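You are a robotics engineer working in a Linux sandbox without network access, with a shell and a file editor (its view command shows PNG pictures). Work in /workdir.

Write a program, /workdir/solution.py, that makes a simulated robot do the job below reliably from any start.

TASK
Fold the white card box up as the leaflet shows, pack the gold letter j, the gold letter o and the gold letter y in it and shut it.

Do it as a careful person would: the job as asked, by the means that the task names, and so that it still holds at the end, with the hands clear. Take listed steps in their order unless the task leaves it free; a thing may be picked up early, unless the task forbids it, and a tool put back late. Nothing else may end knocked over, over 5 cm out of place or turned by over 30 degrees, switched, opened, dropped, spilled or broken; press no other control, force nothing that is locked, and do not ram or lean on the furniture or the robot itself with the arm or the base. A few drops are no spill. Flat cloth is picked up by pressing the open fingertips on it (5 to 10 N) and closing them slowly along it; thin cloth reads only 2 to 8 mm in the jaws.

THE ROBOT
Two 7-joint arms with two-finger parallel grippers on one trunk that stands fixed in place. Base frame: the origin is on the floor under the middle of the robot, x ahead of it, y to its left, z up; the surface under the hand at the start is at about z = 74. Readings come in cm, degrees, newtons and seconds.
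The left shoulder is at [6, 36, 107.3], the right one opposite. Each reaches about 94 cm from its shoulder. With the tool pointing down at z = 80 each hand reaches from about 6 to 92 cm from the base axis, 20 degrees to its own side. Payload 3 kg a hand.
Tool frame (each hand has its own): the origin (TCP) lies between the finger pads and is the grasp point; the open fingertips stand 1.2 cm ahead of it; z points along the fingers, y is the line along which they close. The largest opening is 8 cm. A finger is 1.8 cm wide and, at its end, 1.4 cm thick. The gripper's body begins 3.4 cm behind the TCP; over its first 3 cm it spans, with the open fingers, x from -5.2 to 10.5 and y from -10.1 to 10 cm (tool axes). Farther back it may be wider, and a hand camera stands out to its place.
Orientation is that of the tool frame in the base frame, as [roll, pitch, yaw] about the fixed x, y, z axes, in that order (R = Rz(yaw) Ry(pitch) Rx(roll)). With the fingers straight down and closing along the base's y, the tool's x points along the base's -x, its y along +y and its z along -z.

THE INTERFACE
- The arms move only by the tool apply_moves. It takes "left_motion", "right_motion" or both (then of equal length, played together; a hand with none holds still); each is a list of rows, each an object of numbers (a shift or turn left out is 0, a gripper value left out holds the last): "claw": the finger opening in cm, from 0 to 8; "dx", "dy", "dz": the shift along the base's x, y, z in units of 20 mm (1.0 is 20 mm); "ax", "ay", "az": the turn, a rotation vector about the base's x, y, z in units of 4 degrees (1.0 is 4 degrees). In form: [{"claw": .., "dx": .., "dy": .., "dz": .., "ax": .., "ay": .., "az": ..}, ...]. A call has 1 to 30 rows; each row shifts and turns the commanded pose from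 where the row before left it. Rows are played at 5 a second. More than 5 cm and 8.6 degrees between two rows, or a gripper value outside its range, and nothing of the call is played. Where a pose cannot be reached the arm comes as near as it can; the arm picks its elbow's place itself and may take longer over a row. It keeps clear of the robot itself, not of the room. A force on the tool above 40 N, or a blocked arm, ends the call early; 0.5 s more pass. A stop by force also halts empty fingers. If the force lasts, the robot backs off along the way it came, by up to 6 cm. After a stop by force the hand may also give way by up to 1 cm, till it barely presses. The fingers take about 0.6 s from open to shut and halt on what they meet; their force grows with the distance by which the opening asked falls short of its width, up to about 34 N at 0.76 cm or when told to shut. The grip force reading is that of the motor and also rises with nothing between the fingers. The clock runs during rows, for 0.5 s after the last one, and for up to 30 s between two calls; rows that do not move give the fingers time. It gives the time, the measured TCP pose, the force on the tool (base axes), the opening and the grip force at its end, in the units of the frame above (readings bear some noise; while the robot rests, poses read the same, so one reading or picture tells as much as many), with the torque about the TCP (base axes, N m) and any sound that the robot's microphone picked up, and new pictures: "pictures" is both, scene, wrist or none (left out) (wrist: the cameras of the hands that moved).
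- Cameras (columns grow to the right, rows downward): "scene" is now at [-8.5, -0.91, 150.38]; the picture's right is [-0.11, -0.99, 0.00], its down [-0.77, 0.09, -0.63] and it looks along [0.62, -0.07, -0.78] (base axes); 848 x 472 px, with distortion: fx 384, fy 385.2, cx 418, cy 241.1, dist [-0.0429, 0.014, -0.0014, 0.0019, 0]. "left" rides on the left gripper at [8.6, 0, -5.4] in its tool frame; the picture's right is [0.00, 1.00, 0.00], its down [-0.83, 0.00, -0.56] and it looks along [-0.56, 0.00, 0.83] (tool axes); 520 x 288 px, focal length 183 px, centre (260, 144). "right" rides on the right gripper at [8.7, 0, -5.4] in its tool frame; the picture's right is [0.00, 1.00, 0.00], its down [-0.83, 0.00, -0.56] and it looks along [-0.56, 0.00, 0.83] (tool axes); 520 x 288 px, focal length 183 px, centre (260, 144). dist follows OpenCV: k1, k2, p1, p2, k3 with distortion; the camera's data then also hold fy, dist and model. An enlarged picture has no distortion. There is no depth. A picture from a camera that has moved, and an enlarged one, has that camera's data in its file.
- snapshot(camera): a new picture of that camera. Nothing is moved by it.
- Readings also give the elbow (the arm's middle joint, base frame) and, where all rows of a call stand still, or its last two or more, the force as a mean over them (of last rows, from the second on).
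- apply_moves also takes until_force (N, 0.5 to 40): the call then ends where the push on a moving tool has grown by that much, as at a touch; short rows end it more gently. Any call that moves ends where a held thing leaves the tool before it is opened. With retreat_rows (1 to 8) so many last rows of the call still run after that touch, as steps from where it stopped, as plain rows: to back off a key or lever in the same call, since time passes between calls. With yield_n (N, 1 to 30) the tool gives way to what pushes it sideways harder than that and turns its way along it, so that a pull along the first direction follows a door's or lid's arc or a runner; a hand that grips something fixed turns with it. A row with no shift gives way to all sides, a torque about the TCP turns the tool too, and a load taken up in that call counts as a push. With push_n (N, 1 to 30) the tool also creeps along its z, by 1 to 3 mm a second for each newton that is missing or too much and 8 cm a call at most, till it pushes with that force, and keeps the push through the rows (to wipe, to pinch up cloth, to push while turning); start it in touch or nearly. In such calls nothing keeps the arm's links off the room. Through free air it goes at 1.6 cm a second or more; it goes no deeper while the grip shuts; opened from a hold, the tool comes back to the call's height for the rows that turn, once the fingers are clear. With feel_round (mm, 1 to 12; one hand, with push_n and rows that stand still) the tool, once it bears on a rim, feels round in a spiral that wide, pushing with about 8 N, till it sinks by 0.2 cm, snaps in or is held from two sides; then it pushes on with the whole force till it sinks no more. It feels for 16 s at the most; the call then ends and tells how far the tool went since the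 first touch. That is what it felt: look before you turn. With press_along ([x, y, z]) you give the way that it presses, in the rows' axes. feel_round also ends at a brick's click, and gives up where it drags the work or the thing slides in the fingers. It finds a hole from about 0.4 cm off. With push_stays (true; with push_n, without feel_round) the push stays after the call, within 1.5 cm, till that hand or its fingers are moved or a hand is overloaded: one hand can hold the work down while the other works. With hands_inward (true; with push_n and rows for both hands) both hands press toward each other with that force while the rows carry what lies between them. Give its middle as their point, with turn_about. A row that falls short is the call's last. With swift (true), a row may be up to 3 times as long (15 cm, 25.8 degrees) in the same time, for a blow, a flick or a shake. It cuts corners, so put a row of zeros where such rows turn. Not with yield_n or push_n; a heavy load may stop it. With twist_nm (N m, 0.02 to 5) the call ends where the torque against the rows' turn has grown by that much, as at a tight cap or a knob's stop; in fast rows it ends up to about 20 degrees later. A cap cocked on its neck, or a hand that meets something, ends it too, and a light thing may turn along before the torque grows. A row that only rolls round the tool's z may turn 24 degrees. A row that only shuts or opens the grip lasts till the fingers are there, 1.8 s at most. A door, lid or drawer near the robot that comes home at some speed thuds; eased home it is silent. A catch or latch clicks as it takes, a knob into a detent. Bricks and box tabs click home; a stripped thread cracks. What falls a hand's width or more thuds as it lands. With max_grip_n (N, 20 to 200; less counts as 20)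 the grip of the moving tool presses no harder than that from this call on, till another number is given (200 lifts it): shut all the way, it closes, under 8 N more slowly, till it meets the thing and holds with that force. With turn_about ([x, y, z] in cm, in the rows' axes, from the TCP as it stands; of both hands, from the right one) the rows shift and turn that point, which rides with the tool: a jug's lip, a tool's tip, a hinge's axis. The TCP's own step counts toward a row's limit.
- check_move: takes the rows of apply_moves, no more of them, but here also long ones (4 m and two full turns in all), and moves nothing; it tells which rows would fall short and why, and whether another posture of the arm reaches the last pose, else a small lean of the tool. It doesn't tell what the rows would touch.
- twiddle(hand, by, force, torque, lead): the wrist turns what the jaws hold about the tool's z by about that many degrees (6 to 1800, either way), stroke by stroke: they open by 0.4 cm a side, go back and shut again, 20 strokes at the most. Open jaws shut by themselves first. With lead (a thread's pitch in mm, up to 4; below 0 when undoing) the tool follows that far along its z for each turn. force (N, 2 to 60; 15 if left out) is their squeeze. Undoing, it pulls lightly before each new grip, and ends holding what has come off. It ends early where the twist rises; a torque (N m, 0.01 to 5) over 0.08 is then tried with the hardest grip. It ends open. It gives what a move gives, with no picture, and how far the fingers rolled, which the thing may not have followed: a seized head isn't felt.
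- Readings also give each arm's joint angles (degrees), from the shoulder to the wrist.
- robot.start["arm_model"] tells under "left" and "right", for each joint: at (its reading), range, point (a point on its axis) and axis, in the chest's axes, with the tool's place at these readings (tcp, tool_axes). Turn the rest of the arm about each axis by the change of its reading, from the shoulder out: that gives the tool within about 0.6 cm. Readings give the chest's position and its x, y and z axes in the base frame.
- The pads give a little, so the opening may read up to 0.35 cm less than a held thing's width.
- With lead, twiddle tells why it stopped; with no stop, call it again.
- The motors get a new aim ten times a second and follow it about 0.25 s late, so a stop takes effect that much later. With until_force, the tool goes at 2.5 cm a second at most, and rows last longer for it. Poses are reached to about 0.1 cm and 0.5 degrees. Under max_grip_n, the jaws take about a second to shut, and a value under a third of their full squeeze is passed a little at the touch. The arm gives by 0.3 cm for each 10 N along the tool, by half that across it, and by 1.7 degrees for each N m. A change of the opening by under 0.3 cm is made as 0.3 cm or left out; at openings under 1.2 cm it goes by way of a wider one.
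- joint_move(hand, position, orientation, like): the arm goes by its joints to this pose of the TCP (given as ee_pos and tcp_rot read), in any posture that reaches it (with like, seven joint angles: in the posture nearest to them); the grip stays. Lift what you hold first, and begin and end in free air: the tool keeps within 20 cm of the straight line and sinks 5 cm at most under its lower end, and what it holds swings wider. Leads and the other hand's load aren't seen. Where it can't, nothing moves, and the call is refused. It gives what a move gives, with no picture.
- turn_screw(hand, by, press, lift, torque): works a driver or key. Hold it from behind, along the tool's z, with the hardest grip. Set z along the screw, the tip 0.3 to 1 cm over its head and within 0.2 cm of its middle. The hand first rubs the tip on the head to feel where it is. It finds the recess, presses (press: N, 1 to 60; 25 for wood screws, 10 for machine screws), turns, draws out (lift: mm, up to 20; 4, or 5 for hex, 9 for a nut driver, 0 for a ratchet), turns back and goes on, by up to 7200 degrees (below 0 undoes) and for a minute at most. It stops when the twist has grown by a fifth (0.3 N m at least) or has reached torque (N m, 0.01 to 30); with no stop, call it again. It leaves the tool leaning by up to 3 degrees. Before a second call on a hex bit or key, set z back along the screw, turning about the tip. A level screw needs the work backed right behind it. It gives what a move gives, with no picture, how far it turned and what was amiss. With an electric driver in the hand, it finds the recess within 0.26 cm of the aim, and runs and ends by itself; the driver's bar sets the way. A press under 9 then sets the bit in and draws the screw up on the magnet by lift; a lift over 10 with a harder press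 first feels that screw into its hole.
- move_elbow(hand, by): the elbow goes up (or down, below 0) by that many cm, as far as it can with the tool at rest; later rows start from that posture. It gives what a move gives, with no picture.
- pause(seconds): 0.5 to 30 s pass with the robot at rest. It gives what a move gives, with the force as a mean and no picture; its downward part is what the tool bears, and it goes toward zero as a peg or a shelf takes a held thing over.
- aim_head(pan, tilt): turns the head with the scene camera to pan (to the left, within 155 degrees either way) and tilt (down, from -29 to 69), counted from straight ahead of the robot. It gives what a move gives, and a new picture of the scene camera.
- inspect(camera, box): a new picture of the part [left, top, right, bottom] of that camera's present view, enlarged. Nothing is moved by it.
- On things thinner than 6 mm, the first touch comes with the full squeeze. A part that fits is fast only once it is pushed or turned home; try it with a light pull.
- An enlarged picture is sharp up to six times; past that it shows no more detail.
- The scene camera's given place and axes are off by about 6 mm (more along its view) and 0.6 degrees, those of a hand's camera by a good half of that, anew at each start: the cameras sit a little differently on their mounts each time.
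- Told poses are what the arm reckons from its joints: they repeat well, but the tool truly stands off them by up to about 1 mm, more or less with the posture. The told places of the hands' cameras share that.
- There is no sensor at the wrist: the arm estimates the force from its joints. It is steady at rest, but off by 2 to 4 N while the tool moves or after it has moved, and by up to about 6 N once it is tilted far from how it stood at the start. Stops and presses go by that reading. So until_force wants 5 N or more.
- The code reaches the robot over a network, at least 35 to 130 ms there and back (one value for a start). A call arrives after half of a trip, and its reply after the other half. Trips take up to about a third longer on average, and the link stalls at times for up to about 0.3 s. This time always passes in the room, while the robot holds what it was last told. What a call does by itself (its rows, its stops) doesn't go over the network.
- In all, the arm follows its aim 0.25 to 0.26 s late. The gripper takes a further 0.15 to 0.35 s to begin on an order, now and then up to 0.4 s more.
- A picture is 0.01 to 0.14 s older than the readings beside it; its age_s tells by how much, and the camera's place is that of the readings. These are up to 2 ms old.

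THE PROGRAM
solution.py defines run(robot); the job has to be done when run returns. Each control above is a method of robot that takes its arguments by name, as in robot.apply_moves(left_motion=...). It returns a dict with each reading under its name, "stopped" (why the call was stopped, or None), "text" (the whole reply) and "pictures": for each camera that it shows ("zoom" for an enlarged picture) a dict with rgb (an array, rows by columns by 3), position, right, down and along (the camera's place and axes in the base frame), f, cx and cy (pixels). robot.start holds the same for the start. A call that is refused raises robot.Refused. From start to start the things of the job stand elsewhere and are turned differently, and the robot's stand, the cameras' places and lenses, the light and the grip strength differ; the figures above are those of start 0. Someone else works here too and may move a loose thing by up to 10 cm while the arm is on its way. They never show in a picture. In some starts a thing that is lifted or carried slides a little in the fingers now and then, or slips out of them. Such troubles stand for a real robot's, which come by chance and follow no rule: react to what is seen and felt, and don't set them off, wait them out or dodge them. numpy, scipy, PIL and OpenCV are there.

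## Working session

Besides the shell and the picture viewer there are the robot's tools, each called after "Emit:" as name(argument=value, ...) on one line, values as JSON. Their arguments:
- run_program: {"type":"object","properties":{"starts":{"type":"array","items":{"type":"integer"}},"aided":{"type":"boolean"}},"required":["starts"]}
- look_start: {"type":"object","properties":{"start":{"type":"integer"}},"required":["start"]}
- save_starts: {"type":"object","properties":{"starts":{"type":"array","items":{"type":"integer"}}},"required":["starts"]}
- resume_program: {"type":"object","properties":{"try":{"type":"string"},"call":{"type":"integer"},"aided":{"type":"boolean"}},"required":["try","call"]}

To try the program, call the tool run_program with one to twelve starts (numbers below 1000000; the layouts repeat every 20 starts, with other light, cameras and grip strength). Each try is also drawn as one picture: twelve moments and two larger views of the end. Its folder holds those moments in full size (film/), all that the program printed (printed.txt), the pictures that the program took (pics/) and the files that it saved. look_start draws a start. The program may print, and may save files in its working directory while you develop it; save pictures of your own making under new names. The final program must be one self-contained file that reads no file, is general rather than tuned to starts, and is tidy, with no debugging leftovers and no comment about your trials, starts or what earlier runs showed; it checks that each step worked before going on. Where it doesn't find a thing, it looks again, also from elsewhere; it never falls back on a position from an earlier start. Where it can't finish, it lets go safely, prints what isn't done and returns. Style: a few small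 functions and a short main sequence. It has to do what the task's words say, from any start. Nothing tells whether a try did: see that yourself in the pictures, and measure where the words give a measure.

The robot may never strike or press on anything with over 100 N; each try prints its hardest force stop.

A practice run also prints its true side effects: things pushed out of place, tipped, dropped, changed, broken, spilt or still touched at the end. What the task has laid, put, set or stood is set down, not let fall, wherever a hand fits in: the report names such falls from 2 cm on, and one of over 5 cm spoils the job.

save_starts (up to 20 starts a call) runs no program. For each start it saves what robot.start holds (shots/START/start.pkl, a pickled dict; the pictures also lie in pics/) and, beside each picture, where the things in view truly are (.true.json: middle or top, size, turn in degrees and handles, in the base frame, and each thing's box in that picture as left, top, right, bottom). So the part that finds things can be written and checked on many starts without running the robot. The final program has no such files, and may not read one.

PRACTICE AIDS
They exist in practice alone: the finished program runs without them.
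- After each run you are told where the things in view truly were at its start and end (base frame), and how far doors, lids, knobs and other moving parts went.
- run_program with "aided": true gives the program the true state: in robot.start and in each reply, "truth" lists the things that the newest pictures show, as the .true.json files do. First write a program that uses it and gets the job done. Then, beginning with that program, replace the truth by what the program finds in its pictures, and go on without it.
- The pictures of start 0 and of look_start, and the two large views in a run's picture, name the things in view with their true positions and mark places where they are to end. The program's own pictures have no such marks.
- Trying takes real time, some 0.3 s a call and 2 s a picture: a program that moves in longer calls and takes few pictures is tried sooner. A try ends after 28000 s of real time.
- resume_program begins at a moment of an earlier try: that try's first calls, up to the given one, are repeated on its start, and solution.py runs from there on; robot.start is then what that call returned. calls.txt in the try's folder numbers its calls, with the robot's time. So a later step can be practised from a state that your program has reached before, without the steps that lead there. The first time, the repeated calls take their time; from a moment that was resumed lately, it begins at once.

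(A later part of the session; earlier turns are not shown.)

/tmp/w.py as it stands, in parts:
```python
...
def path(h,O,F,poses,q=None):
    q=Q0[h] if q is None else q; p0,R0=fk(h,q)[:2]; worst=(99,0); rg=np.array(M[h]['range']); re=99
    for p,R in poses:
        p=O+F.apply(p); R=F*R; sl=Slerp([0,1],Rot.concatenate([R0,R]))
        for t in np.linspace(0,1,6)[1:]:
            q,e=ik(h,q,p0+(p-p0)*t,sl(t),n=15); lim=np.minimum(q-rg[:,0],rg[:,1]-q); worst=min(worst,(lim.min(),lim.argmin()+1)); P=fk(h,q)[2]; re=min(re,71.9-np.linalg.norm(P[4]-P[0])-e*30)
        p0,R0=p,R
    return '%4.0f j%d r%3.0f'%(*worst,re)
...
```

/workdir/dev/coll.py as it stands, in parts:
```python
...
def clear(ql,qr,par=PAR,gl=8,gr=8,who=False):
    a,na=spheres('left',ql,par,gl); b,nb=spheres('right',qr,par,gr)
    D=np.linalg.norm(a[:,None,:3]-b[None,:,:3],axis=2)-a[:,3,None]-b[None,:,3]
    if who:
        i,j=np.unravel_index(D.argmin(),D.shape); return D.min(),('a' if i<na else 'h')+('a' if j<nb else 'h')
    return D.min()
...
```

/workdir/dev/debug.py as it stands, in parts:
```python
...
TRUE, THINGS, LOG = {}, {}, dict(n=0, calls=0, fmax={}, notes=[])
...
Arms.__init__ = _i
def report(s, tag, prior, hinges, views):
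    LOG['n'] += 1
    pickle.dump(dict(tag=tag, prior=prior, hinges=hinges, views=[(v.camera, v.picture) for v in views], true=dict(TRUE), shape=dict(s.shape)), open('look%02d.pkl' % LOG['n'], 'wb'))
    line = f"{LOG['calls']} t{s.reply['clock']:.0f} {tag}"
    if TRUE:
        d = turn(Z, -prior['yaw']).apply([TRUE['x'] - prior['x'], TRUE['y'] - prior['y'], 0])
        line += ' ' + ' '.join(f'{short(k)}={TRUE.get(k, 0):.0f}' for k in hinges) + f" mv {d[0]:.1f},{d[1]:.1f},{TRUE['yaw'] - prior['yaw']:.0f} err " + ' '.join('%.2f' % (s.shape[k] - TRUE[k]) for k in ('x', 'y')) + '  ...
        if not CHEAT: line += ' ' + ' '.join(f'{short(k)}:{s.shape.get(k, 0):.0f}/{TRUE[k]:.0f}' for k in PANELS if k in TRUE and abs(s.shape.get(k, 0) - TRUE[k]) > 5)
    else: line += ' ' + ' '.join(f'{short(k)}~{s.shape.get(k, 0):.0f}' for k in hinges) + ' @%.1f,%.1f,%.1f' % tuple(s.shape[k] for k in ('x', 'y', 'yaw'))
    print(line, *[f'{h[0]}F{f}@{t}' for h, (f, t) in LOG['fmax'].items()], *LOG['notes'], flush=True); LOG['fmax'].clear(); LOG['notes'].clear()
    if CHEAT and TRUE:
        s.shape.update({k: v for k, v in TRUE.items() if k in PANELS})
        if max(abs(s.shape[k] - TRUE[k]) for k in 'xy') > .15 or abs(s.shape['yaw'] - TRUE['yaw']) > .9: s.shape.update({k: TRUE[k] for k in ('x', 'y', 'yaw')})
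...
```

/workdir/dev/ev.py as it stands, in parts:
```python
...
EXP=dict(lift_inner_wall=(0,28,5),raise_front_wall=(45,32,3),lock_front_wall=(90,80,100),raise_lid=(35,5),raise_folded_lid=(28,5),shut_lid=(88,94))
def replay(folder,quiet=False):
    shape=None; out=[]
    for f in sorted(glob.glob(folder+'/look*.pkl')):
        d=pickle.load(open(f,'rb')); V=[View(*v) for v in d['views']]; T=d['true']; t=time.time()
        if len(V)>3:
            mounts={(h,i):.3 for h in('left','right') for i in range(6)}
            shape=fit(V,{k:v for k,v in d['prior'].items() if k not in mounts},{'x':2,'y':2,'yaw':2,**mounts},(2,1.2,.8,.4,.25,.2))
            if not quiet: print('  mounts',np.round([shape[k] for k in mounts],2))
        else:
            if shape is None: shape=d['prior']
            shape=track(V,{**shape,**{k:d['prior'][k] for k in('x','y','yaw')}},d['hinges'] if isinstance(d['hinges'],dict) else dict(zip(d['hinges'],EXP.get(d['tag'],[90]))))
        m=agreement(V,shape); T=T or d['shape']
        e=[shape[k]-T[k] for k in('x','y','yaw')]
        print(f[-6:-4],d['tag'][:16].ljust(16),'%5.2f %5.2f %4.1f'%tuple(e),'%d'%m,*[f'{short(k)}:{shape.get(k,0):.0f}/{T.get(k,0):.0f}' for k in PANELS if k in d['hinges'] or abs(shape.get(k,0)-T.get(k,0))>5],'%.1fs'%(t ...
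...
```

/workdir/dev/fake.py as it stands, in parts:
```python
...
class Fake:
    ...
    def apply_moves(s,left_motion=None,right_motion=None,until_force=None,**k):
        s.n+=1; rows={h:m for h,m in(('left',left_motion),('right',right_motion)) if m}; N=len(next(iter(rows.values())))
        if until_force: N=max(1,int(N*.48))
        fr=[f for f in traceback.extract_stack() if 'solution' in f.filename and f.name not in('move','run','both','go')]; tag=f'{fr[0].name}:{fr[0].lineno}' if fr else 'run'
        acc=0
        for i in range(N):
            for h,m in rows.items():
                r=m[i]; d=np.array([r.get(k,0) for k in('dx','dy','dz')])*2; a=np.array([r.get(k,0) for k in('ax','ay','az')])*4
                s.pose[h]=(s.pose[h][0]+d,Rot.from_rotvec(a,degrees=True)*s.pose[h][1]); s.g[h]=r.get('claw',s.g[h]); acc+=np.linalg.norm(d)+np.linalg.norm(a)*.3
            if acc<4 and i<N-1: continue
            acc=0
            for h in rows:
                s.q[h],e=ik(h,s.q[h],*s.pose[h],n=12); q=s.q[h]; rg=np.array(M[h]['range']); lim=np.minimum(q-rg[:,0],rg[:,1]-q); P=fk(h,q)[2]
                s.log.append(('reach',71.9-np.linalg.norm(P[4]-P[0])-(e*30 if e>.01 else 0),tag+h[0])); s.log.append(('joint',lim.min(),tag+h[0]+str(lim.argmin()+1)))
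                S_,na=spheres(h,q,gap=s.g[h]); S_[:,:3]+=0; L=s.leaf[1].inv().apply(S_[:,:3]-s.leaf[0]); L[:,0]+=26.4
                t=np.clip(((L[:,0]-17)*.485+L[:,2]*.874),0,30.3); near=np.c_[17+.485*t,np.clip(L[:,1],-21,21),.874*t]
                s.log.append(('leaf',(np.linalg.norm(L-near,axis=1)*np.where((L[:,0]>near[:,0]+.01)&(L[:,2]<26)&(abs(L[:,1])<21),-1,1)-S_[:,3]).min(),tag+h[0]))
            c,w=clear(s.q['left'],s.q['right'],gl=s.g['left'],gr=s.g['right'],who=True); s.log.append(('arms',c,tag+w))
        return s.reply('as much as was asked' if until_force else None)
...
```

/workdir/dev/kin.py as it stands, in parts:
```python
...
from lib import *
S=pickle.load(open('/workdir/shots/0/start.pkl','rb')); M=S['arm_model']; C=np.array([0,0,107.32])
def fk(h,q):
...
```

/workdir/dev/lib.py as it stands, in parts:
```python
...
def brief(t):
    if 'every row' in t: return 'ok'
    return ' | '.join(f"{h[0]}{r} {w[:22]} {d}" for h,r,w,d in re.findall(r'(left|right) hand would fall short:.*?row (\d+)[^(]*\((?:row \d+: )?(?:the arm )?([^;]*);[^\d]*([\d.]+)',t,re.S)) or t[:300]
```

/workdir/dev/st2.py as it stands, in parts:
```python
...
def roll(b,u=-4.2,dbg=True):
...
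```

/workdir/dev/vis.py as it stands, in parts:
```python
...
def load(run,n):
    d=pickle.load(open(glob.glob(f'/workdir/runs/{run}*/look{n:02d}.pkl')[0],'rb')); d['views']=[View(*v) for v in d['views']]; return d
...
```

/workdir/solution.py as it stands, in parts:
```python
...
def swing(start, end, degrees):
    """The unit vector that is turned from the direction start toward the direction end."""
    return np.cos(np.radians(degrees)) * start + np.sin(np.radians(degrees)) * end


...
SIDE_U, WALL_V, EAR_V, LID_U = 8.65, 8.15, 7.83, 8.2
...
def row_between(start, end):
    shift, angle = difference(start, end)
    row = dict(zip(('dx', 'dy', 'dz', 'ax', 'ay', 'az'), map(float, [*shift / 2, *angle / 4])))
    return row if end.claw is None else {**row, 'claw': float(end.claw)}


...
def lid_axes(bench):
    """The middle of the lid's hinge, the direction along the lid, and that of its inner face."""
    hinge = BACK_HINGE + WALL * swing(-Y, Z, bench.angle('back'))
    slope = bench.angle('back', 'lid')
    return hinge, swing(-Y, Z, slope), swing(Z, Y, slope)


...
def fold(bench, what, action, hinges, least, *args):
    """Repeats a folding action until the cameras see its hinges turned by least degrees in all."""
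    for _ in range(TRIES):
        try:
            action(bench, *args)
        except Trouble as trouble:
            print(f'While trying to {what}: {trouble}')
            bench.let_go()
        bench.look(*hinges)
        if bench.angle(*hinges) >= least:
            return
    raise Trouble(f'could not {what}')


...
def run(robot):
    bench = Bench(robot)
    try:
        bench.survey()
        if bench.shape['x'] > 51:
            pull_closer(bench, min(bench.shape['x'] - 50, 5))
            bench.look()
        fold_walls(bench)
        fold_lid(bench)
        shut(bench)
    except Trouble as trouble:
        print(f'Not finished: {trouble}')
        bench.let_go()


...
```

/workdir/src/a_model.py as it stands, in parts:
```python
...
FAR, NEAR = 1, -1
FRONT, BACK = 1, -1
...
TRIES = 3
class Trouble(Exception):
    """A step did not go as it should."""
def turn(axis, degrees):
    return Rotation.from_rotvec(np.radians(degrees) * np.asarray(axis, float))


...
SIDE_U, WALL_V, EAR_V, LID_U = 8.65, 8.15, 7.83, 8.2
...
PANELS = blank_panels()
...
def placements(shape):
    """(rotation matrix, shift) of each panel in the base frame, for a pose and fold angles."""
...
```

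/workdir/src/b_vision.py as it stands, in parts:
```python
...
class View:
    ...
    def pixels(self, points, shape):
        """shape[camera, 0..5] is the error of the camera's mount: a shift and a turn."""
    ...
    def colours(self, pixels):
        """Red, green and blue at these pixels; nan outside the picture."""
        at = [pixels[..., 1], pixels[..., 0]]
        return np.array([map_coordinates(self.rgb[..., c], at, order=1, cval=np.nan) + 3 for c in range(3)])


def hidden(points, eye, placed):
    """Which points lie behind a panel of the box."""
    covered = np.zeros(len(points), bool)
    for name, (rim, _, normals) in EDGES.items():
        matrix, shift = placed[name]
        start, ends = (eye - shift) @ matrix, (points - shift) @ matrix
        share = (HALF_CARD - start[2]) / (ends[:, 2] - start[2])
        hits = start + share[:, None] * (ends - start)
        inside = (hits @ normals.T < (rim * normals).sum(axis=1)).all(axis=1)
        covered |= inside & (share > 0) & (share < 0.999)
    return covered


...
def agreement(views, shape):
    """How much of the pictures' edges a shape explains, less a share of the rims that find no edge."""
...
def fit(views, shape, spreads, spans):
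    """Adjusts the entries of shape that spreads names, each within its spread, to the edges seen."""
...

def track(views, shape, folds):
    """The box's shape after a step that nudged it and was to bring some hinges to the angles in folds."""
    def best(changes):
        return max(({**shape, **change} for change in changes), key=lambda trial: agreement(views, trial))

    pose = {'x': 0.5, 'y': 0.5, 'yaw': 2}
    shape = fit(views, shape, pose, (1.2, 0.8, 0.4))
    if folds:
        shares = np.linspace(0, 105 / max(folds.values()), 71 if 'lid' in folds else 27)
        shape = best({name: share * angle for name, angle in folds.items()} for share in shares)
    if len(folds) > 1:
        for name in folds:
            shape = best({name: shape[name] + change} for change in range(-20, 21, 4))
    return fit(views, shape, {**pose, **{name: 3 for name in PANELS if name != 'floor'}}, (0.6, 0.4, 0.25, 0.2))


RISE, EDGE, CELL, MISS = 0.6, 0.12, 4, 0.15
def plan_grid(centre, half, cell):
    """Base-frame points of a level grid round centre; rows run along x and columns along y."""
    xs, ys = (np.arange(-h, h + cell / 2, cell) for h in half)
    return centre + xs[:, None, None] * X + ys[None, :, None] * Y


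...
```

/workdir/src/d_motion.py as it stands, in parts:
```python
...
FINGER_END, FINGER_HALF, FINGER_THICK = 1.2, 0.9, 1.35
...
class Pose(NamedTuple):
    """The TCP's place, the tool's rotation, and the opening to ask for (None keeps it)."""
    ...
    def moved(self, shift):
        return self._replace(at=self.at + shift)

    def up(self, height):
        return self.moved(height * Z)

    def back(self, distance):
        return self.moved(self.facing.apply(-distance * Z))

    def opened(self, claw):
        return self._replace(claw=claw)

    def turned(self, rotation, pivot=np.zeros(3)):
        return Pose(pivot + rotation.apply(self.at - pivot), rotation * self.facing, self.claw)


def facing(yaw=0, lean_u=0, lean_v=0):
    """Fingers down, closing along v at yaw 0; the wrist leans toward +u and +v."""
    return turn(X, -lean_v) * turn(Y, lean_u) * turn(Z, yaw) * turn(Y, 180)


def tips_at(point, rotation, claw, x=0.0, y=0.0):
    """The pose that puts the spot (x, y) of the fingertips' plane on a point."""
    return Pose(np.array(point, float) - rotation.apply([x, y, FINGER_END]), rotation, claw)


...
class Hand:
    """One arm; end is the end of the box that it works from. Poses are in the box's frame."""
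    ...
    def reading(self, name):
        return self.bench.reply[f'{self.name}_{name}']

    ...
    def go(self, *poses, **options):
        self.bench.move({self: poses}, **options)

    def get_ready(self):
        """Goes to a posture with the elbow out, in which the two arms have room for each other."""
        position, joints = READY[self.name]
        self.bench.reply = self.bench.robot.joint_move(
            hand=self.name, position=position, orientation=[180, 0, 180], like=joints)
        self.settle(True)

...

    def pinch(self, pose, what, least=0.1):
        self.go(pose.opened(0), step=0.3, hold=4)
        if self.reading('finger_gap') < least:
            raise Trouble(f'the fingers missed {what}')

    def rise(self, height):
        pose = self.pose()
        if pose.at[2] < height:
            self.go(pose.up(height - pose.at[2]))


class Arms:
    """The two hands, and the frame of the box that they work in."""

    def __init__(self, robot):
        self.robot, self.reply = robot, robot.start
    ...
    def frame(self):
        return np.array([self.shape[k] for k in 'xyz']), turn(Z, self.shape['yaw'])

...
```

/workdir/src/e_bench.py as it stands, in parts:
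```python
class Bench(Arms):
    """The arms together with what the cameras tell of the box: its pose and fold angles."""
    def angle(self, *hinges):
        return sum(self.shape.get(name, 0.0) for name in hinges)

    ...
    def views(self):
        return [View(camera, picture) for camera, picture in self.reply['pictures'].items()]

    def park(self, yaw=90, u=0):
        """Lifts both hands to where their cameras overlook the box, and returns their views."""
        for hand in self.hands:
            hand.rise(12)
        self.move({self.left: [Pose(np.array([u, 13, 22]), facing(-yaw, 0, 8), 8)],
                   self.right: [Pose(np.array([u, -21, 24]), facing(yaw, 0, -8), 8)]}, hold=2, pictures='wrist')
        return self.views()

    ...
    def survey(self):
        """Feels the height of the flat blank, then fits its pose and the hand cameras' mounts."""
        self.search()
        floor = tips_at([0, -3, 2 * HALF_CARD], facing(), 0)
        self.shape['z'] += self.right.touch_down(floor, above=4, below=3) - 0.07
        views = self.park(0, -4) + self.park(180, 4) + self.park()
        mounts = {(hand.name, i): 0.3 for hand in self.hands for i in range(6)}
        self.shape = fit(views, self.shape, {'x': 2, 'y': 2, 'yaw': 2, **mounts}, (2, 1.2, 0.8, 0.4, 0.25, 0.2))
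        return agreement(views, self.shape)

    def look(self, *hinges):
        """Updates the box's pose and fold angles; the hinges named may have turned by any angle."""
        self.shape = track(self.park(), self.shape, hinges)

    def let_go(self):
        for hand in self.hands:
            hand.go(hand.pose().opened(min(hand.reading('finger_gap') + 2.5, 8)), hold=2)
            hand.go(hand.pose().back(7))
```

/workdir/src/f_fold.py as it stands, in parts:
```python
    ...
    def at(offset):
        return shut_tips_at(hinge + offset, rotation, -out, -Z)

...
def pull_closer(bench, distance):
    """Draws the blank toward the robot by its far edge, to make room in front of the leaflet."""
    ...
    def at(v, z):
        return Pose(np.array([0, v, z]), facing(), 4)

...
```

```bash
cd /workdir; python3 - <<'E'
p='/workdir/src/b_vision.py'; s=open(p).read()
a=s.index('def track'); b=s.index('def plan_grid')
s=s[:a]+'''def track(views, shape, folds):
    """The box's shape after a step that nudged it and was meant to make these folds ({hinge: angle} each)."""
    def best(changes):
        return max(({**shape, **change} for change in changes), key=lambda trial: agreement(views, trial))

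    pose = {'x': 0.5, 'y': 0.5, 'yaw': 2}
    shape = fit(views, shape, pose, (1.2, 0.8, 0.4))
    for angles in folds:
        shares = np.linspace(0, 105 / max(angles.values()), 61 if 'lid' in angles else 27)
        shape = best({name: share * angle for name, angle in angles.items()} for share in shares)
        for name in list(angles)[1:]:
            shape = best({name: shape[name] + change} for change in range(-21, 22, 3))
    return fit(views, shape, {**pose, **{name: 3 for name in PANELS if name != 'floor'}}, (0.6, 0.4, 0.25, 0.2))


RISE, EDGE, CELL, MISS = 0.6, 0.12, 4, 0.15
'''+s[b:]
open(p,'w').write(s)
p='/workdir/src/e_bench.py'; s=open(p).read()
s=s.replace("[u, 13, 22]","[u, 14, 22]").replace("[u, -21, 24]","[u, -25, 25]")
s=s.replace('''    def look(self, *hinges):
        """Updates the box's pose and fold angles; the hinges named may have turned by any angle."""
        self.shape = track(self.park(), self.shape, hinges)
''','''    def look(self, *folds):
        """Updates the box's pose and angles after a step that was meant to make these folds."""
        self.shape = track(self.park(), self.shape, folds)
''')
s=s.replace("        return agreement(views, self.shape)\n","""        left = next(view for view in views if view.camera == 'left')
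        self.white = np.median(left.plan(self.shape, np.arange(-6, 7), np.arange(-6, 7), 0), axis=(1, 2))
        return agreement(views, self.shape)
""")
open(p,'w').write(s)
p='/workdir/src/b_vision.py'; s=open(p).read()
s=s.replace('''

def hidden(''','''
    def plan(self, shape, us, vs, height):
        """The colours on a level grid in the box's frame; rows run along u and columns along v."""
        grid = us[:, None, None] * X + vs[None, :, None] * Y + height * Z
        matrix, shift = placements(shape)[None]
        return self.colours(self.pixels(grid @ matrix.T + shift, shape))


def hidden(''',1)
open(p,'w').write(s)
E
cat > src/g_pack.py <<'E'
# ---------------------------------------------------------------- letters

class Letter(NamedTuple):
    """Centre lines of the strokes; grasps as (x, y, closing direction, width); (u, v, yaw) in the box."""
    strokes: list
    grasps: list
    slot: tuple


STROKE, LETTER_HEIGHT = 1.43, 1.6
LETTERS = {
    'j': Letter([[(1.52, 2.63), (1.52, -1.1), (1.28, -1.85), (0.73, -2.45), (0, -2.63), (-0.72, -2.45),
                  (-1.22, -1.95), (-1.53, -1.17)]],
                [(1.52, 0.9, 0, STROKE), (0.5, 0.04, 70, 7.0)], (-2.0, 3.5, -90)),
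    'o': Letter([[(1.71 * np.cos(a), 2.63 * np.sin(a)) for a in np.linspace(0, 2 * np.pi, 25)]],
                [(0, 0, 0, 4.85), (0, 0, 90, 6.7)], (-1.4, -3.7, 90)),
    'y': Letter([[(0, -2.63), (0, 0)], [(-1.72, 2.6), (0, 0), (1.72, 2.6)]],
                [(0, -1.7, 0, STROKE), (0.86, 0, 72, 6.95), (-0.86, 0, 108, 6.95)], (4.5, -0.3, 0)),
}
PLAN_CELL = 0.13
PLAN_U, PLAN_V = np.arange(-30, 36, PLAN_CELL), np.arange(-12, 50, PLAN_CELL)
HAND_OUTLINE = np.array([(x, y, 0) for x in (-2.5, 2.5) for y in (-10.2, -5, 5, 10.2)]
                        + [(-5.2, -3, 0), (-5.2, 3, 0), (10.8, -1.4, 0), (10.8, 1.4, 0)])


def gold_map(bench, view):
    """Where, in plan, the picture is gold both at a letter's foot and at its top."""
    gold = True
    for height in (0, LETTER_HEIGHT):
        _, green, blue = view.plan(bench.shape, PLAN_U, PLAN_V, height) / bench.white[:, None, None]
        gold = gold & (blue < 0.42 * green)
    return gold


def white_map(bench, view):
    """Where, in plan, white things stand: the box, the leaflet and the like."""
    red, green, _ = view.plan(bench.shape, PLAN_U, PLAN_V, 0) / bench.white[:, None, None]
    tint = cv2.blur(np.nan_to_num(np.log(red / green), nan=1.0), (5, 5))
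    return cv2.morphologyEx(np.uint8((tint > -0.05) & (tint < 0.11)), cv2.MORPH_OPEN, np.ones((13, 13))) > 0


def clearance(occupied):
    """A function that gives the least distance of points from the occupied cells; below 0 within them."""
    outside, inside = (cv2.distanceTransform(np.uint8(mask), cv2.DIST_L2, 3) for mask in (~occupied, occupied))
    distance = (np.minimum(outside, 100) - inside) * PLAN_CELL
    return lambda points: map_coordinates(distance, ((points[:, :2] - [PLAN_U[0], PLAN_V[0]]) / PLAN_CELL).T,
                                          order=1, mode='nearest').min()


def find_letter(gold, name):
    """The (u, v, yaw) at which the letter's shape covers gold and little gold lies round it, or None."""
    radius = int(3.9 / PLAN_CELL)
    disc = cv2.getStructuringElement(cv2.MORPH_ELLIPSE, (2 * radius + 1,) * 2)
    rows, columns = np.nonzero(cv2.erode(np.uint8(gold), np.ones((5, 5))))
    if not len(rows):
        return None
    area = np.pad(np.float32(gold), 2 * radius)[rows.min():rows.max() + 4 * radius, columns.min():columns.max() + 4 * radius]
    results = []
    for yaw in range(0, 360, 3):
        shape = np.zeros_like(disc)
        for stroke in LETTERS[name].strokes:
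            line = np.array(stroke) @ turn(Z, yaw).as_matrix()[1::-1, :2].T / PLAN_CELL + radius
            cv2.polylines(shape, [np.int32(16 * line)], False, 1, round(STROKE / PLAN_CELL), shift=4)
        pattern = np.float32(1.6 * shape - 0.6 * disc) / shape.sum()
        _, score, _, (column, row) = cv2.minMaxLoc(cv2.matchTemplate(area, np.float32(pattern), cv2.TM_CCORR))
        results.append((score, PLAN_U[0] + (rows.min() + row - radius) * PLAN_CELL,
                        PLAN_V[0] + (columns.min() + column - radius) * PLAN_CELL, yaw))
    score, *spot = max(results)
    return spot if score > 0.6 else None


def grasp_pose(spot, grasp, flip, height):
    """The hand on a letter that lies at spot, with its fingertips at this height and a little open."""
    u, v, yaw = spot
    x, y, direction, width = grasp
    return tips_at(np.array([u, v, height]) + turn(Z, yaw).apply([x, y, 0]),
                   facing(yaw + direction + 90 + flip), min(width + 1.6, 8))


def hand_yaw(pose):
    """The left hand's yaw, counted within the range through which its wrist can roll."""
    x, y, _ = pose.facing.apply(-X)
    return (np.degrees(np.arctan2(y, x)) + 305) % 360 - 305


def choose_grasp(name, spot, gold, white):
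    """The (grasp, flip) that leaves the most room round the fingers and the hand; narrow ones first."""
    from_gold, from_white = clearance(gold), clearance(white)

    def merit(choice):
        pose = grasp_pose(spot, *choice, 0)
        fingers = [(x, s * (pose.claw / 2 + y), 0) for x in (-FINGER_HALF, FINGER_HALF)
                   for y in (0, FINGER_THICK) for s in (-1, 1)]
        return (min(from_white(pose.at + pose.facing.apply(HAND_OUTLINE)), 3)
                + 10 * min(from_gold(pose.at + pose.facing.apply(fingers)), 0.3)
                - 0.2 * choice[0][3] - 0.2 * max(abs(hand_yaw(pose) + 120) - 120, 0) - 0.002 * abs(hand_yaw(pose) + 90))

    return max(((grasp, flip) for grasp in LETTERS[name].grasps for flip in (0, 180)), key=merit)


def roll_over(hand, point, goal):
    """Moves the TCP to a point and turns the hand to the goal's yaw, the way that its wrist allows."""
    start = hand.pose()
    hand.go(*[Pose(at, facing(yaw), goal.claw) for at, yaw in
              zip(np.linspace(start.at, point, 4)[1:], np.linspace(hand_yaw(start), hand_yaw(goal), 4)[1:])])


def view_from(bench, pose):
    bench.left.go(pose, hold=2, pictures='wrist')
    return bench.views()[0]


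def seek_letter(bench, name):
    """Looks down on the box and the board beside it; returns the letter's spot and the view."""
    roll_over(bench.left, np.array([2, 13, 22]), Pose(None, facing(-90), 8))
    for u, v in ((4, 13), (-10, 20), (8, 24), (0, 0)):
        view = view_from(bench, Pose(np.array([u, v, 26]), facing(-90, 0, -33), 8))
        spot = find_letter(gold_map(bench, view), name)
        if spot:
            return spot, view
    raise Trouble(f'the letter {name} is nowhere to be seen')


def move_letter(bench, name, spot, view):
    """Picks a letter up after a second look from close by, and lays it in its place in the box."""
    hand, gate = bench.left, np.array([0, 18, 9])
    grasp, flip = choose_grasp(name, spot, gold_map(bench, view), white_map(bench, view))
    pose = grasp_pose(spot, grasp, flip, 0.6)
    roll_over(hand, gate + 6 * Z, pose)
    seen = find_letter(gold_map(bench, view_from(bench, pose.up(8).opened(8))), name)
    if not seen or np.hypot(seen[0] - spot[0], seen[1] - spot[1]) > 1.5:
        raise Trouble('it has been moved')
    pose = min((grasp_pose(seen, grasp, f, 0.6) for f in (0, 180)), key=lambda p: abs(hand_yaw(p) - hand_yaw(pose)))
    hand.go(pose.up(2), hold=1)
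    hand.go(pose, step=0.5, until_force=8)
    hand.pinch(pose, f'the letter {name}', least=grasp[3] - 0.9, max_grip_n=20)
    lifted = pose.up(2.5).opened(0)
    hand.go(lifted, lifted.moved(min(3 - pose.at[0], 0) * X), lifted._replace(at=gate - 4.5 * Z), lifted._replace(at=gate), step=2)
    roll_over(hand, ...)
E
sed -n 1,12p runs/060_start0/trace.txt | cut -c1-200
```

```text
4 survey:450 r [ 55.74 -15.94  80.41] F[-2  2  1] g0.0 q[-44  57  66 123 -71  54  68]
5 survey:450 r [ 55.78 -15.92  76.79] F[-1  1  1] g0.0 q[-41  60  61 122 -74  52  70]
6 park:428 r [ 55.76 -15.92  87.28] F[-1  1  1] g0.0 q[-50  52  74 125 -63  58  65]
7 park:429 l [52.57  0.22 97.19] F[-2  0  0] g8.0 q[-37  53  84 117 -54  62  68] r [ 50.75 -33.77  99.23] F[-1  0  1] g7.95 q[-97  57 103 140 -52  67  42]
8 park:429 l [60.47 -0.25 97.24] F[-2  0  0] g8.0 q[ -30   76   91   99  -72   81 -114] r [ 58.71 -34.21  99.22] F[-2  0  1] g7.95 q[ -79   81  102  123  -71   89 -131]
9 park:429 l [ 5.652e+01 -4.000e-02  9.723e+01] F[-1  0  0] g8.0 q[-34  66  88 108 -65  73 -22] r [ 54.71 -33.99  99.24] F[0 2 2] g7.95 q[-87  71 101 131 -64  79 -42]
10 pull_closer:499 r [ 71.74 -15.64  83.62] F[-2  0  0] g7.95 q[-35  70  68  96 -80  62  60]
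11 pull_closer:500 r [ 71.83 -15.58  77.13] F[-1  0  1] g7.95 q[-32  75  63  94 -85  58  61]
12 pull_closer:500 r [ 71.84 -15.56  76.69] F[-1  0  0] g7.95 q[-32  75  63  93 -85  58  62]
13 pull_closer:502 r [ 66.83 -15.33  78.66] F[-2  1  1] g7.95 q[-37  69  64 106 -85  56  68]
14 park:428 r [ 66.78 -15.39  87.16] F[-1  0  1] g7.95 q[-42  63  72 108 -78  62  65]
15 park:429 l [52.27  1.33 97.23] F[-1  0  1] g8.0 q[-40  65  90 117 -65  71 -18] r [ 50.66 -32.58  99.15] F[0 2 1] g7.95 q[-92  72 103 139 -63  78 -40]
```

```bash
cd /workdir; python3 - <<'E'
import pickle
m=pickle.load(open('shots/0/start.pkl','rb'))['arm_model']
for h in m: print(h,m[h]['range'])
p='/workdir/src/g_pack.py'; s=open(p).read()
a=s.index('def roll_over')
s=s[:a]+'''def halfway(point, start, end):
    """An upright pose at a point, through which the left wrist rolls the right way from start to end."""
    return Pose(np.array(point, float), facing((hand_yaw(start) + hand_yaw(end)) / 2))


def spot_letter(bench, name, *way):
    """Takes a picture with the left hand at the end of a way; returns the letter's spot in it and the view."""
    bench.left.go(*way, hold=2, pictures='wrist')
    view, = bench.views()
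    return find_letter(gold_map(bench, view), name), view


def seek_letter(bench, name):
    """Looks down on the box and the board beside it, from several places if need be."""
    for u, v in ((4, 13), (-10, 20), (8, 24), (0, 0)):
        overview = Pose(np.array([u, v, 26]), facing(-90, 0, -33), 8)
        spot, view = spot_letter(bench, name, halfway([u / 2, v, 22], bench.left.pose(), overview), overview)
        if spot:
            return spot, view
    raise Trouble(f'the letter {name} is nowhere to be seen')


def pick_letter(bench, name, spot, view):
    """Grips a letter after a second look from close by; returns the pose, the letter's spot and its width."""
    hand = bench.left
    grasp, flip = choose_grasp(name, spot, gold_map(bench, view), white_map(bench, view))
    hover = grasp_pose(spot, grasp, flip, 9).opened(8)
    seen, _ = spot_letter(bench, name, halfway([0, 20, 18], hand.pose(), hover),
                          hover._replace(at=np.array([min(hover.at[0], 3), hover.at[1], 14])), hover)
    if not seen or np.hypot(seen[0] - spot[0], seen[1] - spot[1]) > 1.5:
        raise Trouble('it is not where it was')
    pose = min((grasp_pose(seen, grasp, flip, 0.7) for flip in (0, 180)),
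               key=lambda pose: abs(hand_yaw(pose) - hand_yaw(hover)))
    hand.go(pose.up(1.8), hold=1)
    hand.go(pose, step=0.5, until_force=8)
    if hand.pose().at[2] > pose.at[2] + 0.4:
        raise Trouble('the hand met something on its way down')
    hand.pinch(pose, 'it', least=grasp[3] - 0.9, max_grip_n=20)
    return pose.opened(0), seen, grasp[3]


def lay_letter(hand, name, held, spot, width):
    """Carries a letter low over the board, lifts it over the front wall and lays it in its place."""
    u, v, yaw = LETTERS[name].slot
    moved = held.moved([u - spot[0], v - spot[1], 0.55])
    options = [moved.turned(turn(Z, yaw + flip - spot[2]), np.array([u, v, 0])) for flip in (0, 180)]
    place = options[0] if -215 < hand_yaw(options[0]) < 10 else options[1]
    low = held.up(2.3)
    gate = low._replace(at=np.array([0, 16, low.at[2]]))
    hand.go(low, low.moved(min(3 - low.at[0], 0) * X), gate, gate.up(4.5),
            halfway([0, 11, gate.at[2] + 4.5], held, place), place.up(6.3), step=2)
    if hand.reading('finger_gap') < width - 0.9:
        raise Trouble('it slipped out of the fingers')
    hand.go(place.up(2))
    hand.go(place, step=0.5, until_force=8)
    hand.go(hand.pose().opened(min(width + 0.8, 8)), hold=2, max_grip_n=200)
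    hand.rise(11)


def pack(bench, name):
    """Puts a letter in the box, and tries again until the camera sees it lie there."""
    for tries in range(TRIES + 2):
        spot, view = seek_letter(bench, name)
        if abs(spot[0]) < SIDE_U and abs(spot[1]) < WALL_V:
            return
        try:
            lay_letter(bench.left, name, *pick_letter(bench, name, spot, view))
        except Trouble as trouble:
            print(f'While packing the letter {name}: {trouble}')
            bench.left.back_off()
    raise Trouble(f'could not pack the letter {name}')


'''
s=s.replace("def pinch","def pinch")
open(p,'w').write(s)
p='/workdir/src/d_motion.py'; s=open(p).read()
s=s.replace("""least=0.1):
        self.go(pose.opened(0), step=0.3, hold=4)""","""least=0.1, **options):
        self.go(pose.opened(0), step=0.3, hold=4, **options)""")
s=s.replace('''            self.go(pose.up(height - pose.at[2]))
''','''            self.go(pose.up(height - pose.at[2]))

    def back_off(self):
        """Lets go of what the fingers hold and draws them out."""
        self.go(self.pose().opened(min(self.reading('finger_gap') + 2, 8)), hold=2, max_grip_n=200)
        self.go(self.pose().back(7))
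''')
open(p,'w').write(s)
p='/workdir/src/e_bench.py'; s=open(p).read()
s=s[:s.index("    def let_go")]+'''    def let_go(self):
        self.right.back_off()
        self.left.back_off()


'''
s=s.replace("self.park(180, 4)","self.park(170, 4)")
open(p,'w').write(s)
E
cat > src/h_main.py <<'E'
# ---------------------------------------------------------------- the job

OPEN_LID = {'back': 34, 'lid': 5}


def fold(bench, action, angles, slack, *args, also=()):
    """Repeats an action until the cameras see its hinges at these angles, short by slack at most."""
    what = action.__name__.replace('_', ' ')
    for _ in range(TRIES):
        try:
            action(bench, *args)
        except Trouble as trouble:
            print(f'While trying to {what}: {trouble}')
            bench.let_go()
        bench.look(*also, angles)
        if bench.angle(*angles) >= sum(angles.values()) - slack:
            return
    raise Trouble(f'could not {what}')


def fold_walls(bench):
    if bench.shape['x'] > 51:
        pull_closer(bench, min(bench.shape['x'] - 50, 5))
        bench.look()
    for side in (FAR, NEAR):
        fold(bench, lift_side, {('side', side): 28}, 9, side)
    for side in (NEAR, FAR):
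        fold(bench, stand_side, {('side', side): 85}, 7, side)
    for side in (NEAR, FAR):
        for end in (FRONT, BACK):
            fold(bench, fold_ear, {('ear', side, end): 88}, 9, side, end)
    fold(bench, lift_inner_wall, {'front': 0, 'rim': 28, 'inner': 5}, 12)
    fold(bench, raise_front_wall, {'front': 45, 'rim': 32, 'inner': 3}, 30)
    fold(bench, lock_front_wall, {'front': 90, 'rim': 80, 'inner': 100}, 40)


def fold_lid(bench):
    fold(bench, raise_lid, OPEN_LID, 14)
    for side in (FAR, NEAR):
        fold(bench, fold_wing, {('wing', side): 54}, 15, side, also=[OPEN_LID])
    bench.right.get_ready()
    fold(bench, fold_flap, {'flap': 63}, 18, also=[OPEN_LID])
    for side in (FAR, NEAR):
        fold(bench, crease_wing, {('wing', side): 87}, 8, side, also=[OPEN_LID])


def shut(bench):
    fold(bench, raise_folded_lid, OPEN_LID, 14)
    fold(bench, shut_lid, {'back': 88, 'lid': 94}, 7)


def run(robot):
    bench = Bench(robot)
    try:
        bench.survey()
        fold_walls(bench)
        fold_lid(bench)
        for name in LETTERS:
            pack(bench, name)
        shut(bench)
    except Trouble as trouble:
        print(f'Not finished: {trouble}')
        bench.let_go()
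E
python3 - <<'E'
p='/workdir/dev/debug.py'; s=open(p).read()
s=s.replace("def report(s, tag, prior, hinges, views):\n    LOG['n'] += 1\n","def report(s, tag, prior, folds, views):\n    LOG['n'] += 1; hinges = [k for f in folds for k in f]\n").replace("hinges=hinges, views","hinges=hinges, folds=folds, views")
s+='''
_spot = spot_letter
def spot_letter(bench, name, *way):
    spot, view = _spot(bench, name, *way); LOG['n'] += 1
    pickle.dump(dict(name=name, view=(view.camera, view.picture), shape=dict(bench.shape), white=bench.white, things=dict(THINGS)), open('letter%02d.pkl' % LOG['n'], 'wb'))
    t = THINGS.get('gold letter ' + name); o, R = bench.frame()
    tr = '' if not t else 'true %.1f,%.1f,%.1f,%.0f t%d' % (*R.inv().apply(np.array(t['centre']) - o), (t['yaw'] - bench.shape['yaw']) % 360, t['tilt'])
    print(LOG['calls'], name, spot and '%.1f,%.1f,%d' % tuple(spot), tr, 'yaw%.0f' % hand_yaw(bench.left.pose()), *[f'{h[0]}F{f}@{t}' for h, (f, t) in LOG['fmax'].items()], *LOG['notes'], flush=True); LOG['fmax'].clear(); LOG['notes'].clear()
    return spot, view
'''
open(p,'w').write(s)
p='/workdir/dev/ev.py'; s=open(p).read()
s=s.replace("d['hinges'] if isinstance(d['hinges'],dict) else dict(zip(d['hinges'],EXP.get(d['tag'],[90]))))","d.get('folds') or ([OPEN_LID] if d['tag'] in('fold_flap','crease_wing','fold_wing') else [])+([dict(zip(d['hinges'],EXP.get(d['tag'],[90])))] if d['hinges'] else []))")
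open(p,'w').write(s)
E
cat > dev/fake2.py <<'E'
# kinematic dry run of the final program: fake2.py [starts]
import sys,glob,io,contextlib,traceback
sys.path.insert(0,'/workdir/dev')
import fake, numpy as np, types
from multiprocessing import Pool
m=types.ModuleType('m'); exec(compile(''.join(open(f).read() for f in sorted(glob.glob('/workdir/src/*.py'))),'solution','exec'),m.__dict__)
def one(i):
    f=fake.Fake(i); b=f.T['white card box']
    def survey(s):
        for h in (s.right,s.left): h.get_ready()
        s.shape=dict(x=b['centre'][0],y=b['centre'][1],z=75.2,yaw=b['yaw']%360-180); s.park(0,-4); s.park(170,4); s.park()
    def look(s,*folds):
        s.park()
        for a in folds: s.shape.update(a)
        if 'flap' in s.shape and folds and ('back' not in folds[-1]): s.shape.update(back=0,lid=2)
    m.Bench.survey=survey; m.Bench.look=look; m.Bench.views=lambda s:[]; m.pack=lambda *a:None
    m.Hand.pinch=lambda s,p,w,**k:s.go(p.opened(0),step=.3)
    def td(s,p,above=.5,below=1.6): s.go(p); return 0
    m.Hand.touch_down=td
    m.run(f)
    out=[]
    for k,th in(('arms',1.5),('leaf',1.0),('reach',1),('joint',4)):
        L={}
        for kk,v,t in f.log:
            if kk==k: L[t]=min(v,L.get(t,99))
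        L=sorted((v,t) for t,v in L.items()); out.append(k+' '+' '.join(f'{v:.1f}@{t}' for j,(v,t) in enumerate(L[:5]) if j==0 or v<th))
    return f"{i} ({b['centre'][0]:.0f},{b['centre'][1]:.0f}) "+' | '.join(out)
if __name__=='__main__':
    with Pool(2) as p:
        for r in p.imap(one,list(map(int,sys.argv[1:] or (0,10,3,16,13,12,15,4)))): print(r,flush=True)
E
python3 - <<'E'
p='/workdir/dev/fake.py'; s=open(p).read()
s=s.replace("f.name not in('move','run','both','go')]; tag=f'{fr[0].name}:{fr[0].lineno}' if fr else 'run'","f.name not in('move','run','both','go','fold','fold_walls','fold_lid','shut')]; tag=f'{fr[0].name}' if fr else 'run'")
open(p,'w').write(s)
E
time python3 dev/fake2.py; cd dev; python3 ev.py 060 | tail -9
```

```text
left [[-164.0, 164.0], [-99.0, 99.0], [-164.0, 164.0], [6.0, 174.0], [-164.0, 164.0], [-33.0, 179.0], [-209.0, 119.0]]
right [[-164.0, 164.0], [-99.0, 99.0], [-164.0, 164.0], [6.0, 174.0], [-164.0, 164.0], [-33.0, 179.0], [-209.0, 119.0]]
0 (56,-12) arms 0.2@lock_front_wallhh 1.4@parkhh | leaf 0.9@pull_closerr | reach 11.5@fold_earl | joint 1.9@shut_lidr2 3.9@fold_wingr4
10 (68,-20) arms 0.2@lock_front_wallhh 1.1@parkha 1.4@parkhh | leaf 0.9@pull_closerr | reach -2.8@fold_wingr | joint 5.1@raise_folded_lidl2
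3 (63,-24) arms -2.6@fold_flapah -0.2@fold_flaphh 0.2@lock_front_wallhh 1.4@parkhh | leaf 0.9@pull_closerr | reach 1.7@fold_wingr | joint 0.8@fold_wingr2
16 (68,-10) arms 0.2@lock_front_wallhh 1.4@parkhh | leaf 0.9@pull_closerr | reach 1.9@pull_closerr | joint 2.2@raise_folded_lidl2 2.3@shut_lidl2
13 (61,-21) arms 0.2@lock_front_wallhh 1.4@parkhh | leaf 0.9@pull_closerr | reach 3.4@fold_earl | joint 3.9@raise_folded_lidl2 4.0@shut_lidl2
12 (43,-17) arms 0.2@lock_front_wallhh 1.4@parkhh | leaf 0.5@lift_sider | reach 14.8@fold_earl | joint -4.0@fold_wingr1 -3.5@fold_wingr4 -2.7@shut_lidr2 -1.0@fold_wingr2 0.2@parkr2
15 (47,-6) arms 0.2@lock_front_wallhh 1.4@parkhh | leaf 0.5@lift_sider | reach 13.8@lift_sider | joint -21.2@fold_wingr7 -9.5@fold_wingr4 -6.5@shut_lidr2 -1.7@parkr2 0.5@parkr4
4 (57,-2) arms 0.2@lock_front_wallhh 1.4@parkhh | leaf 1.0@pull_closerr | reach 7.7@pull_closerr | joint 4.9@shut_lidr2
13 lock_front_wall   0.08 -0.06  0.3 333 front:88/90 rim:71/79 inner:99/100 0.8s
14 raise_lid         0.06 -0.03  0.2 388 rim:70/80 back:36/36 lid:4/5 eNf:84/90 0.9s
15 fold_wing         0.07 -0.01  0.4 399 rim:68/79 wF:53/54 eNf:85/90 1.2s
16 fold_wing         0.04 -0.05  0.1 437 rim:67/80 wN:51/54 eNf:84/90 0.9s
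17 fold_flap         0.13  0.04  0.1 440 rim:65/80 inner:104/99 back:9/37 flap:74/64 eNf:84/90 0.9s
18 crease_wing       0.13  0.02  0.6 398 rim:64/80 inner:106/99 flap:74/63 wF:92/87 eNf:83/90 0.9s
19 crease_wing       0.17 -0.03  0.7 395 rim:63/80 inner:106/99 flap:74/63 wN:84/86 1.0s
20 raise_folded_lid  0.08  0.02  0.6 441 rim:61/81 inner:107/98 back:27/28 lid:7/5 0.8s
21 shut_lid          0.04 -0.04  0.5 273 rim:57/83 inner:106/96 back:86/88 lid:95/94 flap:67/86 0.9s
real	0m45.201s
user	1m15.176s
sys	0m10.996s
```

```bash
cd /workdir; cat > /tmp/t.py <<'E'
def brief(t):
    if 'every row' in t: return 'ok'
    return '|'.join(f"{h[0]}{r}:{w.replace('joint ','j')[:3].strip()}:{d}" for h,r,w,d in re.findall(r'(left|right) hand would fall short:.*?row (\d+)[^(]*\((?:row \d+: )?(?:the arm )?([^;]*);[^\d]*([\d.]+)',t,re.S)) or t[:100]
def run(robot):
    b=Bench(robot)
    for h in b.hands[::-1]: h.get_ready()
    def test(x,y,yaw,side,psi=26):
        b.shape=dict(x=x,y=y,z=75.2,yaw=yaw,back=35,lid=5); o,R=b.frame()
        hinge,along,inward=lid_axes(b)
        def W(angle):
            out = swing(side * X, inward, angle); x, z = swing(-out, along, psi), -swing(along, out, psi)
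            return Pose(hinge + side * LID_U * X + 11.5 * along + 2.8 * out, Rotation.from_matrix(np.c_[x, np.cross(z, x), z]), 4)
        ar=W(35).moved(-1.3 * swing(inward, -side * X, 35))
        park=Pose(np.array([0,-25,25]),facing(90,0,-8),8)
        way=[park,W(80).moved(7*along).up(3),ar.moved(7*along),ar,W(35),W(70),W(103),W(70),W(80).moved(7*along).up(3),park]
        way=[b.right.aim]+[p.turned(R).moved(o) for p in way]
        return brief(robot.check_move(right_motion=[row_between(*p) for p in zip(way,way[1:])])['text'])
    for y in (-17,-11,-5):
        for x in (47,49,51,53):
            print('near',x,y,*[f'{yaw}:{test(x,y,yaw,NEAR)}' for yaw in (-6,0,8)])
    for y in (-24,-18,-10):
        for x in (59,61,63):
            print('far',x,y,*[f'{yaw}:{test(x,y,yaw,FAR)}' for yaw in (0,6)])
E
cat src/*.py /tmp/t.py > solution.py
```

```text
(no output)
```

Emit:
run_program(starts=[12], aided=true)

```text
start 12: the program ran to its end; ended at 10 s after 56 calls; force stops 0; side effects: none; picture: runs/061_start12/film.png
truly, at the start (base frame, cm): white card box middle [43.1, -17.3, 75.3], turned -180.0 degrees; gold letter j middle [62.0, 9.6, 76.0], turned -70.0 degrees; white card box inside top [43.1, -17.5, 75.5], turned -180.0 degrees; gold letter o middle [52.8, 8.9, 76.0], turned -25.0 degrees; gold letter y middle [32.3, 12.4, 76.0], turned 42.0 degrees; red t-shirt middle [66.0, 32.5, 77.6], its own corners (two of the hem, then the upper outer ends) [[65.6, 40.4, 74.5], [66.4, 33.2, 74.5], [56.2, 27.6, 74.5], [73.7, 38.0, 74.5]], the middle of its top edge [63.7, 24.1, 74.9], 20% lying open; shirt basket middle [65.1, 32.8, 78.0], turned -180.0 degrees; white card box back wall middle [43.1, -28.1, 75.3], turned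 to -0.0 degrees (shut 90.0, open 0.0); white card box left back ear middle [54.4, -28.1, 75.3], turned to 0.0 degrees (shut 90.0, open 0.0); white card box lid middle [43.1, -38.4, 75.3], turned to 0.0 degrees (shut 90.0, open 0.0); white card box left lid wing middle [53.4, -38.8, 75.3], turned to 0.0 degrees (shut 90.0, open 0.0); box leaflet middle [69.6, -20.0, 88.5], turned -90.0 degrees; packing board middle [53.9, -20.0, 74.6], turned -90.0 degrees; white card box left side middle [54.4, -17.3, 75.3], turned to -0.0 degrees (shut 90.0, open 0.0); white card box right back ear middle [31.8, -28.1, 75.3], turned to 0.0 degrees (shut 90.0, open 0.0); white card box right lid wing middle [32.9, -38.8, 75.3], turned to 0.0 degrees (shut 90.0, open 0.0)
truly, at the end (base frame, cm): white card box middle [43.1, -17.3, 75.3], turned -180.0 degrees; gold letter j middle [62.0, 9.6, 76.0], turned -70.0 degrees; white card box inside top [43.1, -17.5, 75.5], turned -180.0 degrees; gold letter o middle [52.8, 8.9, 76.0], turned -25.0 degrees; gold letter y middle [32.3, 12.4, 76.0], turned 42.0 degrees; white card box left back ear middle [54.4, -28.1, 75.3], turned to 0.0 degrees (shut 90.0, open 0.0); white card box back wall middle [43.1, -28.1, 75.3], turned to -0.0 degrees (shut 90.0, open 0.0); white card box left lid wing middle [53.4, -38.8, 75.3], turned to 0.0 degrees (shut 90.0, open 0.0); white card box lid middle [43.1, -38.4, 75.3], turned to 0.0 degrees (shut 90.0, open 0.0); packing board middle [53.9, -20.0, 74.6], turned -90.0 degrees; box leaflet middle [69.6, -20.0, 88.5], turned -90.0 degrees; white card box left side middle [54.4, -17.3, 75.3], turned to -0.0 degrees (shut 90.0, open 0.0); white card box inner wall middle [43.1, -0.6, 75.3], turned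 to -0.0 degrees (shut 90.0, open 0.0); white card box right back ear middle [31.8, -28.1, 75.3], turned to 0.0 degrees (shut 90.0, open 0.0); white card box right lid wing middle [32.9, -38.8, 75.3], turned to 0.0 degrees (shut 90.0, open 0.0); white card box lid flap middle [43.1, -48.3, 75.3], turned to 0.0 degrees (shut 90.0, open 0.0)
truly, parts that move: white card box back wall turns from 90 (shut) to 0 (open) degrees: -0 at the start, -0 to -0 on the way, -0 at the end; white card box left back ear turns from 90 (shut) to 0 (open) degrees: 0 at the start, 0 to 0 on the way, 0 at the end; white card box lid turns from 90 (shut) to 0 (open) degrees: 0 at the start, 0 to 0 on the way, 0 at the end; white card box left lid wing turns from 90 (shut) to 0 (open) degrees: 0 at the start, 0 to 0 on the way, 0 at the end; white card box left side turns from 90 (shut) to 0 (open) degrees: -0 at the start, -0 to -0 on the way, -0 at the end; white card box right back ear turns from 90 (shut) to 0 (open) degrees: 0 at the start, 0 to 0 on the way, 0 at the end; white card box right lid wing turns from 90 (shut) to 0 (open) degrees: 0 at the start, 0 to 0 on the way, 0 at the end; white card box lid flap turns from 90 (shut) to 0 (open) degrees: 0 at the start, 0 to 0 on the way, 0 at the end
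near 47 -17 -6:r3:wou:4.1 0:r3:wou:1.3 8:ok
near 49 -17 -6:r3:wou:3.0 0:ok 8:ok
near 51 -17 -6:r3:wou:1.8 0:ok 8:ok
near 53 -17 -6:ok 0:ok 8:ok
near 47 -11 -6:r3:wou:5.4 0:r3:wou:3.5 8:r4:wou:3.4
near 49 -11 -6:r3:wou:4.6 0:r4:j4,:3.5 8:ok
near 51 -11 -6:r3:wou:3.6 0:r3:wou:0.5 8:ok
near 53 -11 -6:ok 0:ok 8:ok
near 47 -5 -6:r2:wou:1.1 0:r3:wou:4.0 8:ok
near 49 -5 -6:r3:wou:5.0 0:ok 8:ok
near 51 -5 -6:r3:wou:3.7 0:ok 8:ok
near 53 -5 -6:r4:j4,:1.3 0:ok 8:ok
far 59 -24 0:ok 6:ok
far 61 -24 0:ok 6:r3:is:0.9
far 63 -24 0:ok 6:r3:is:2.0
far 59 -18 0:ok 6:ok
far 61 -18 0:ok 6:ok
far 63 -18 0:ok 6:r3:is:1.1
far 59 -10 0:ok 6:ok
far 61 -10 0:ok 6:ok
far 63 -10 0:ok 6:ok
```

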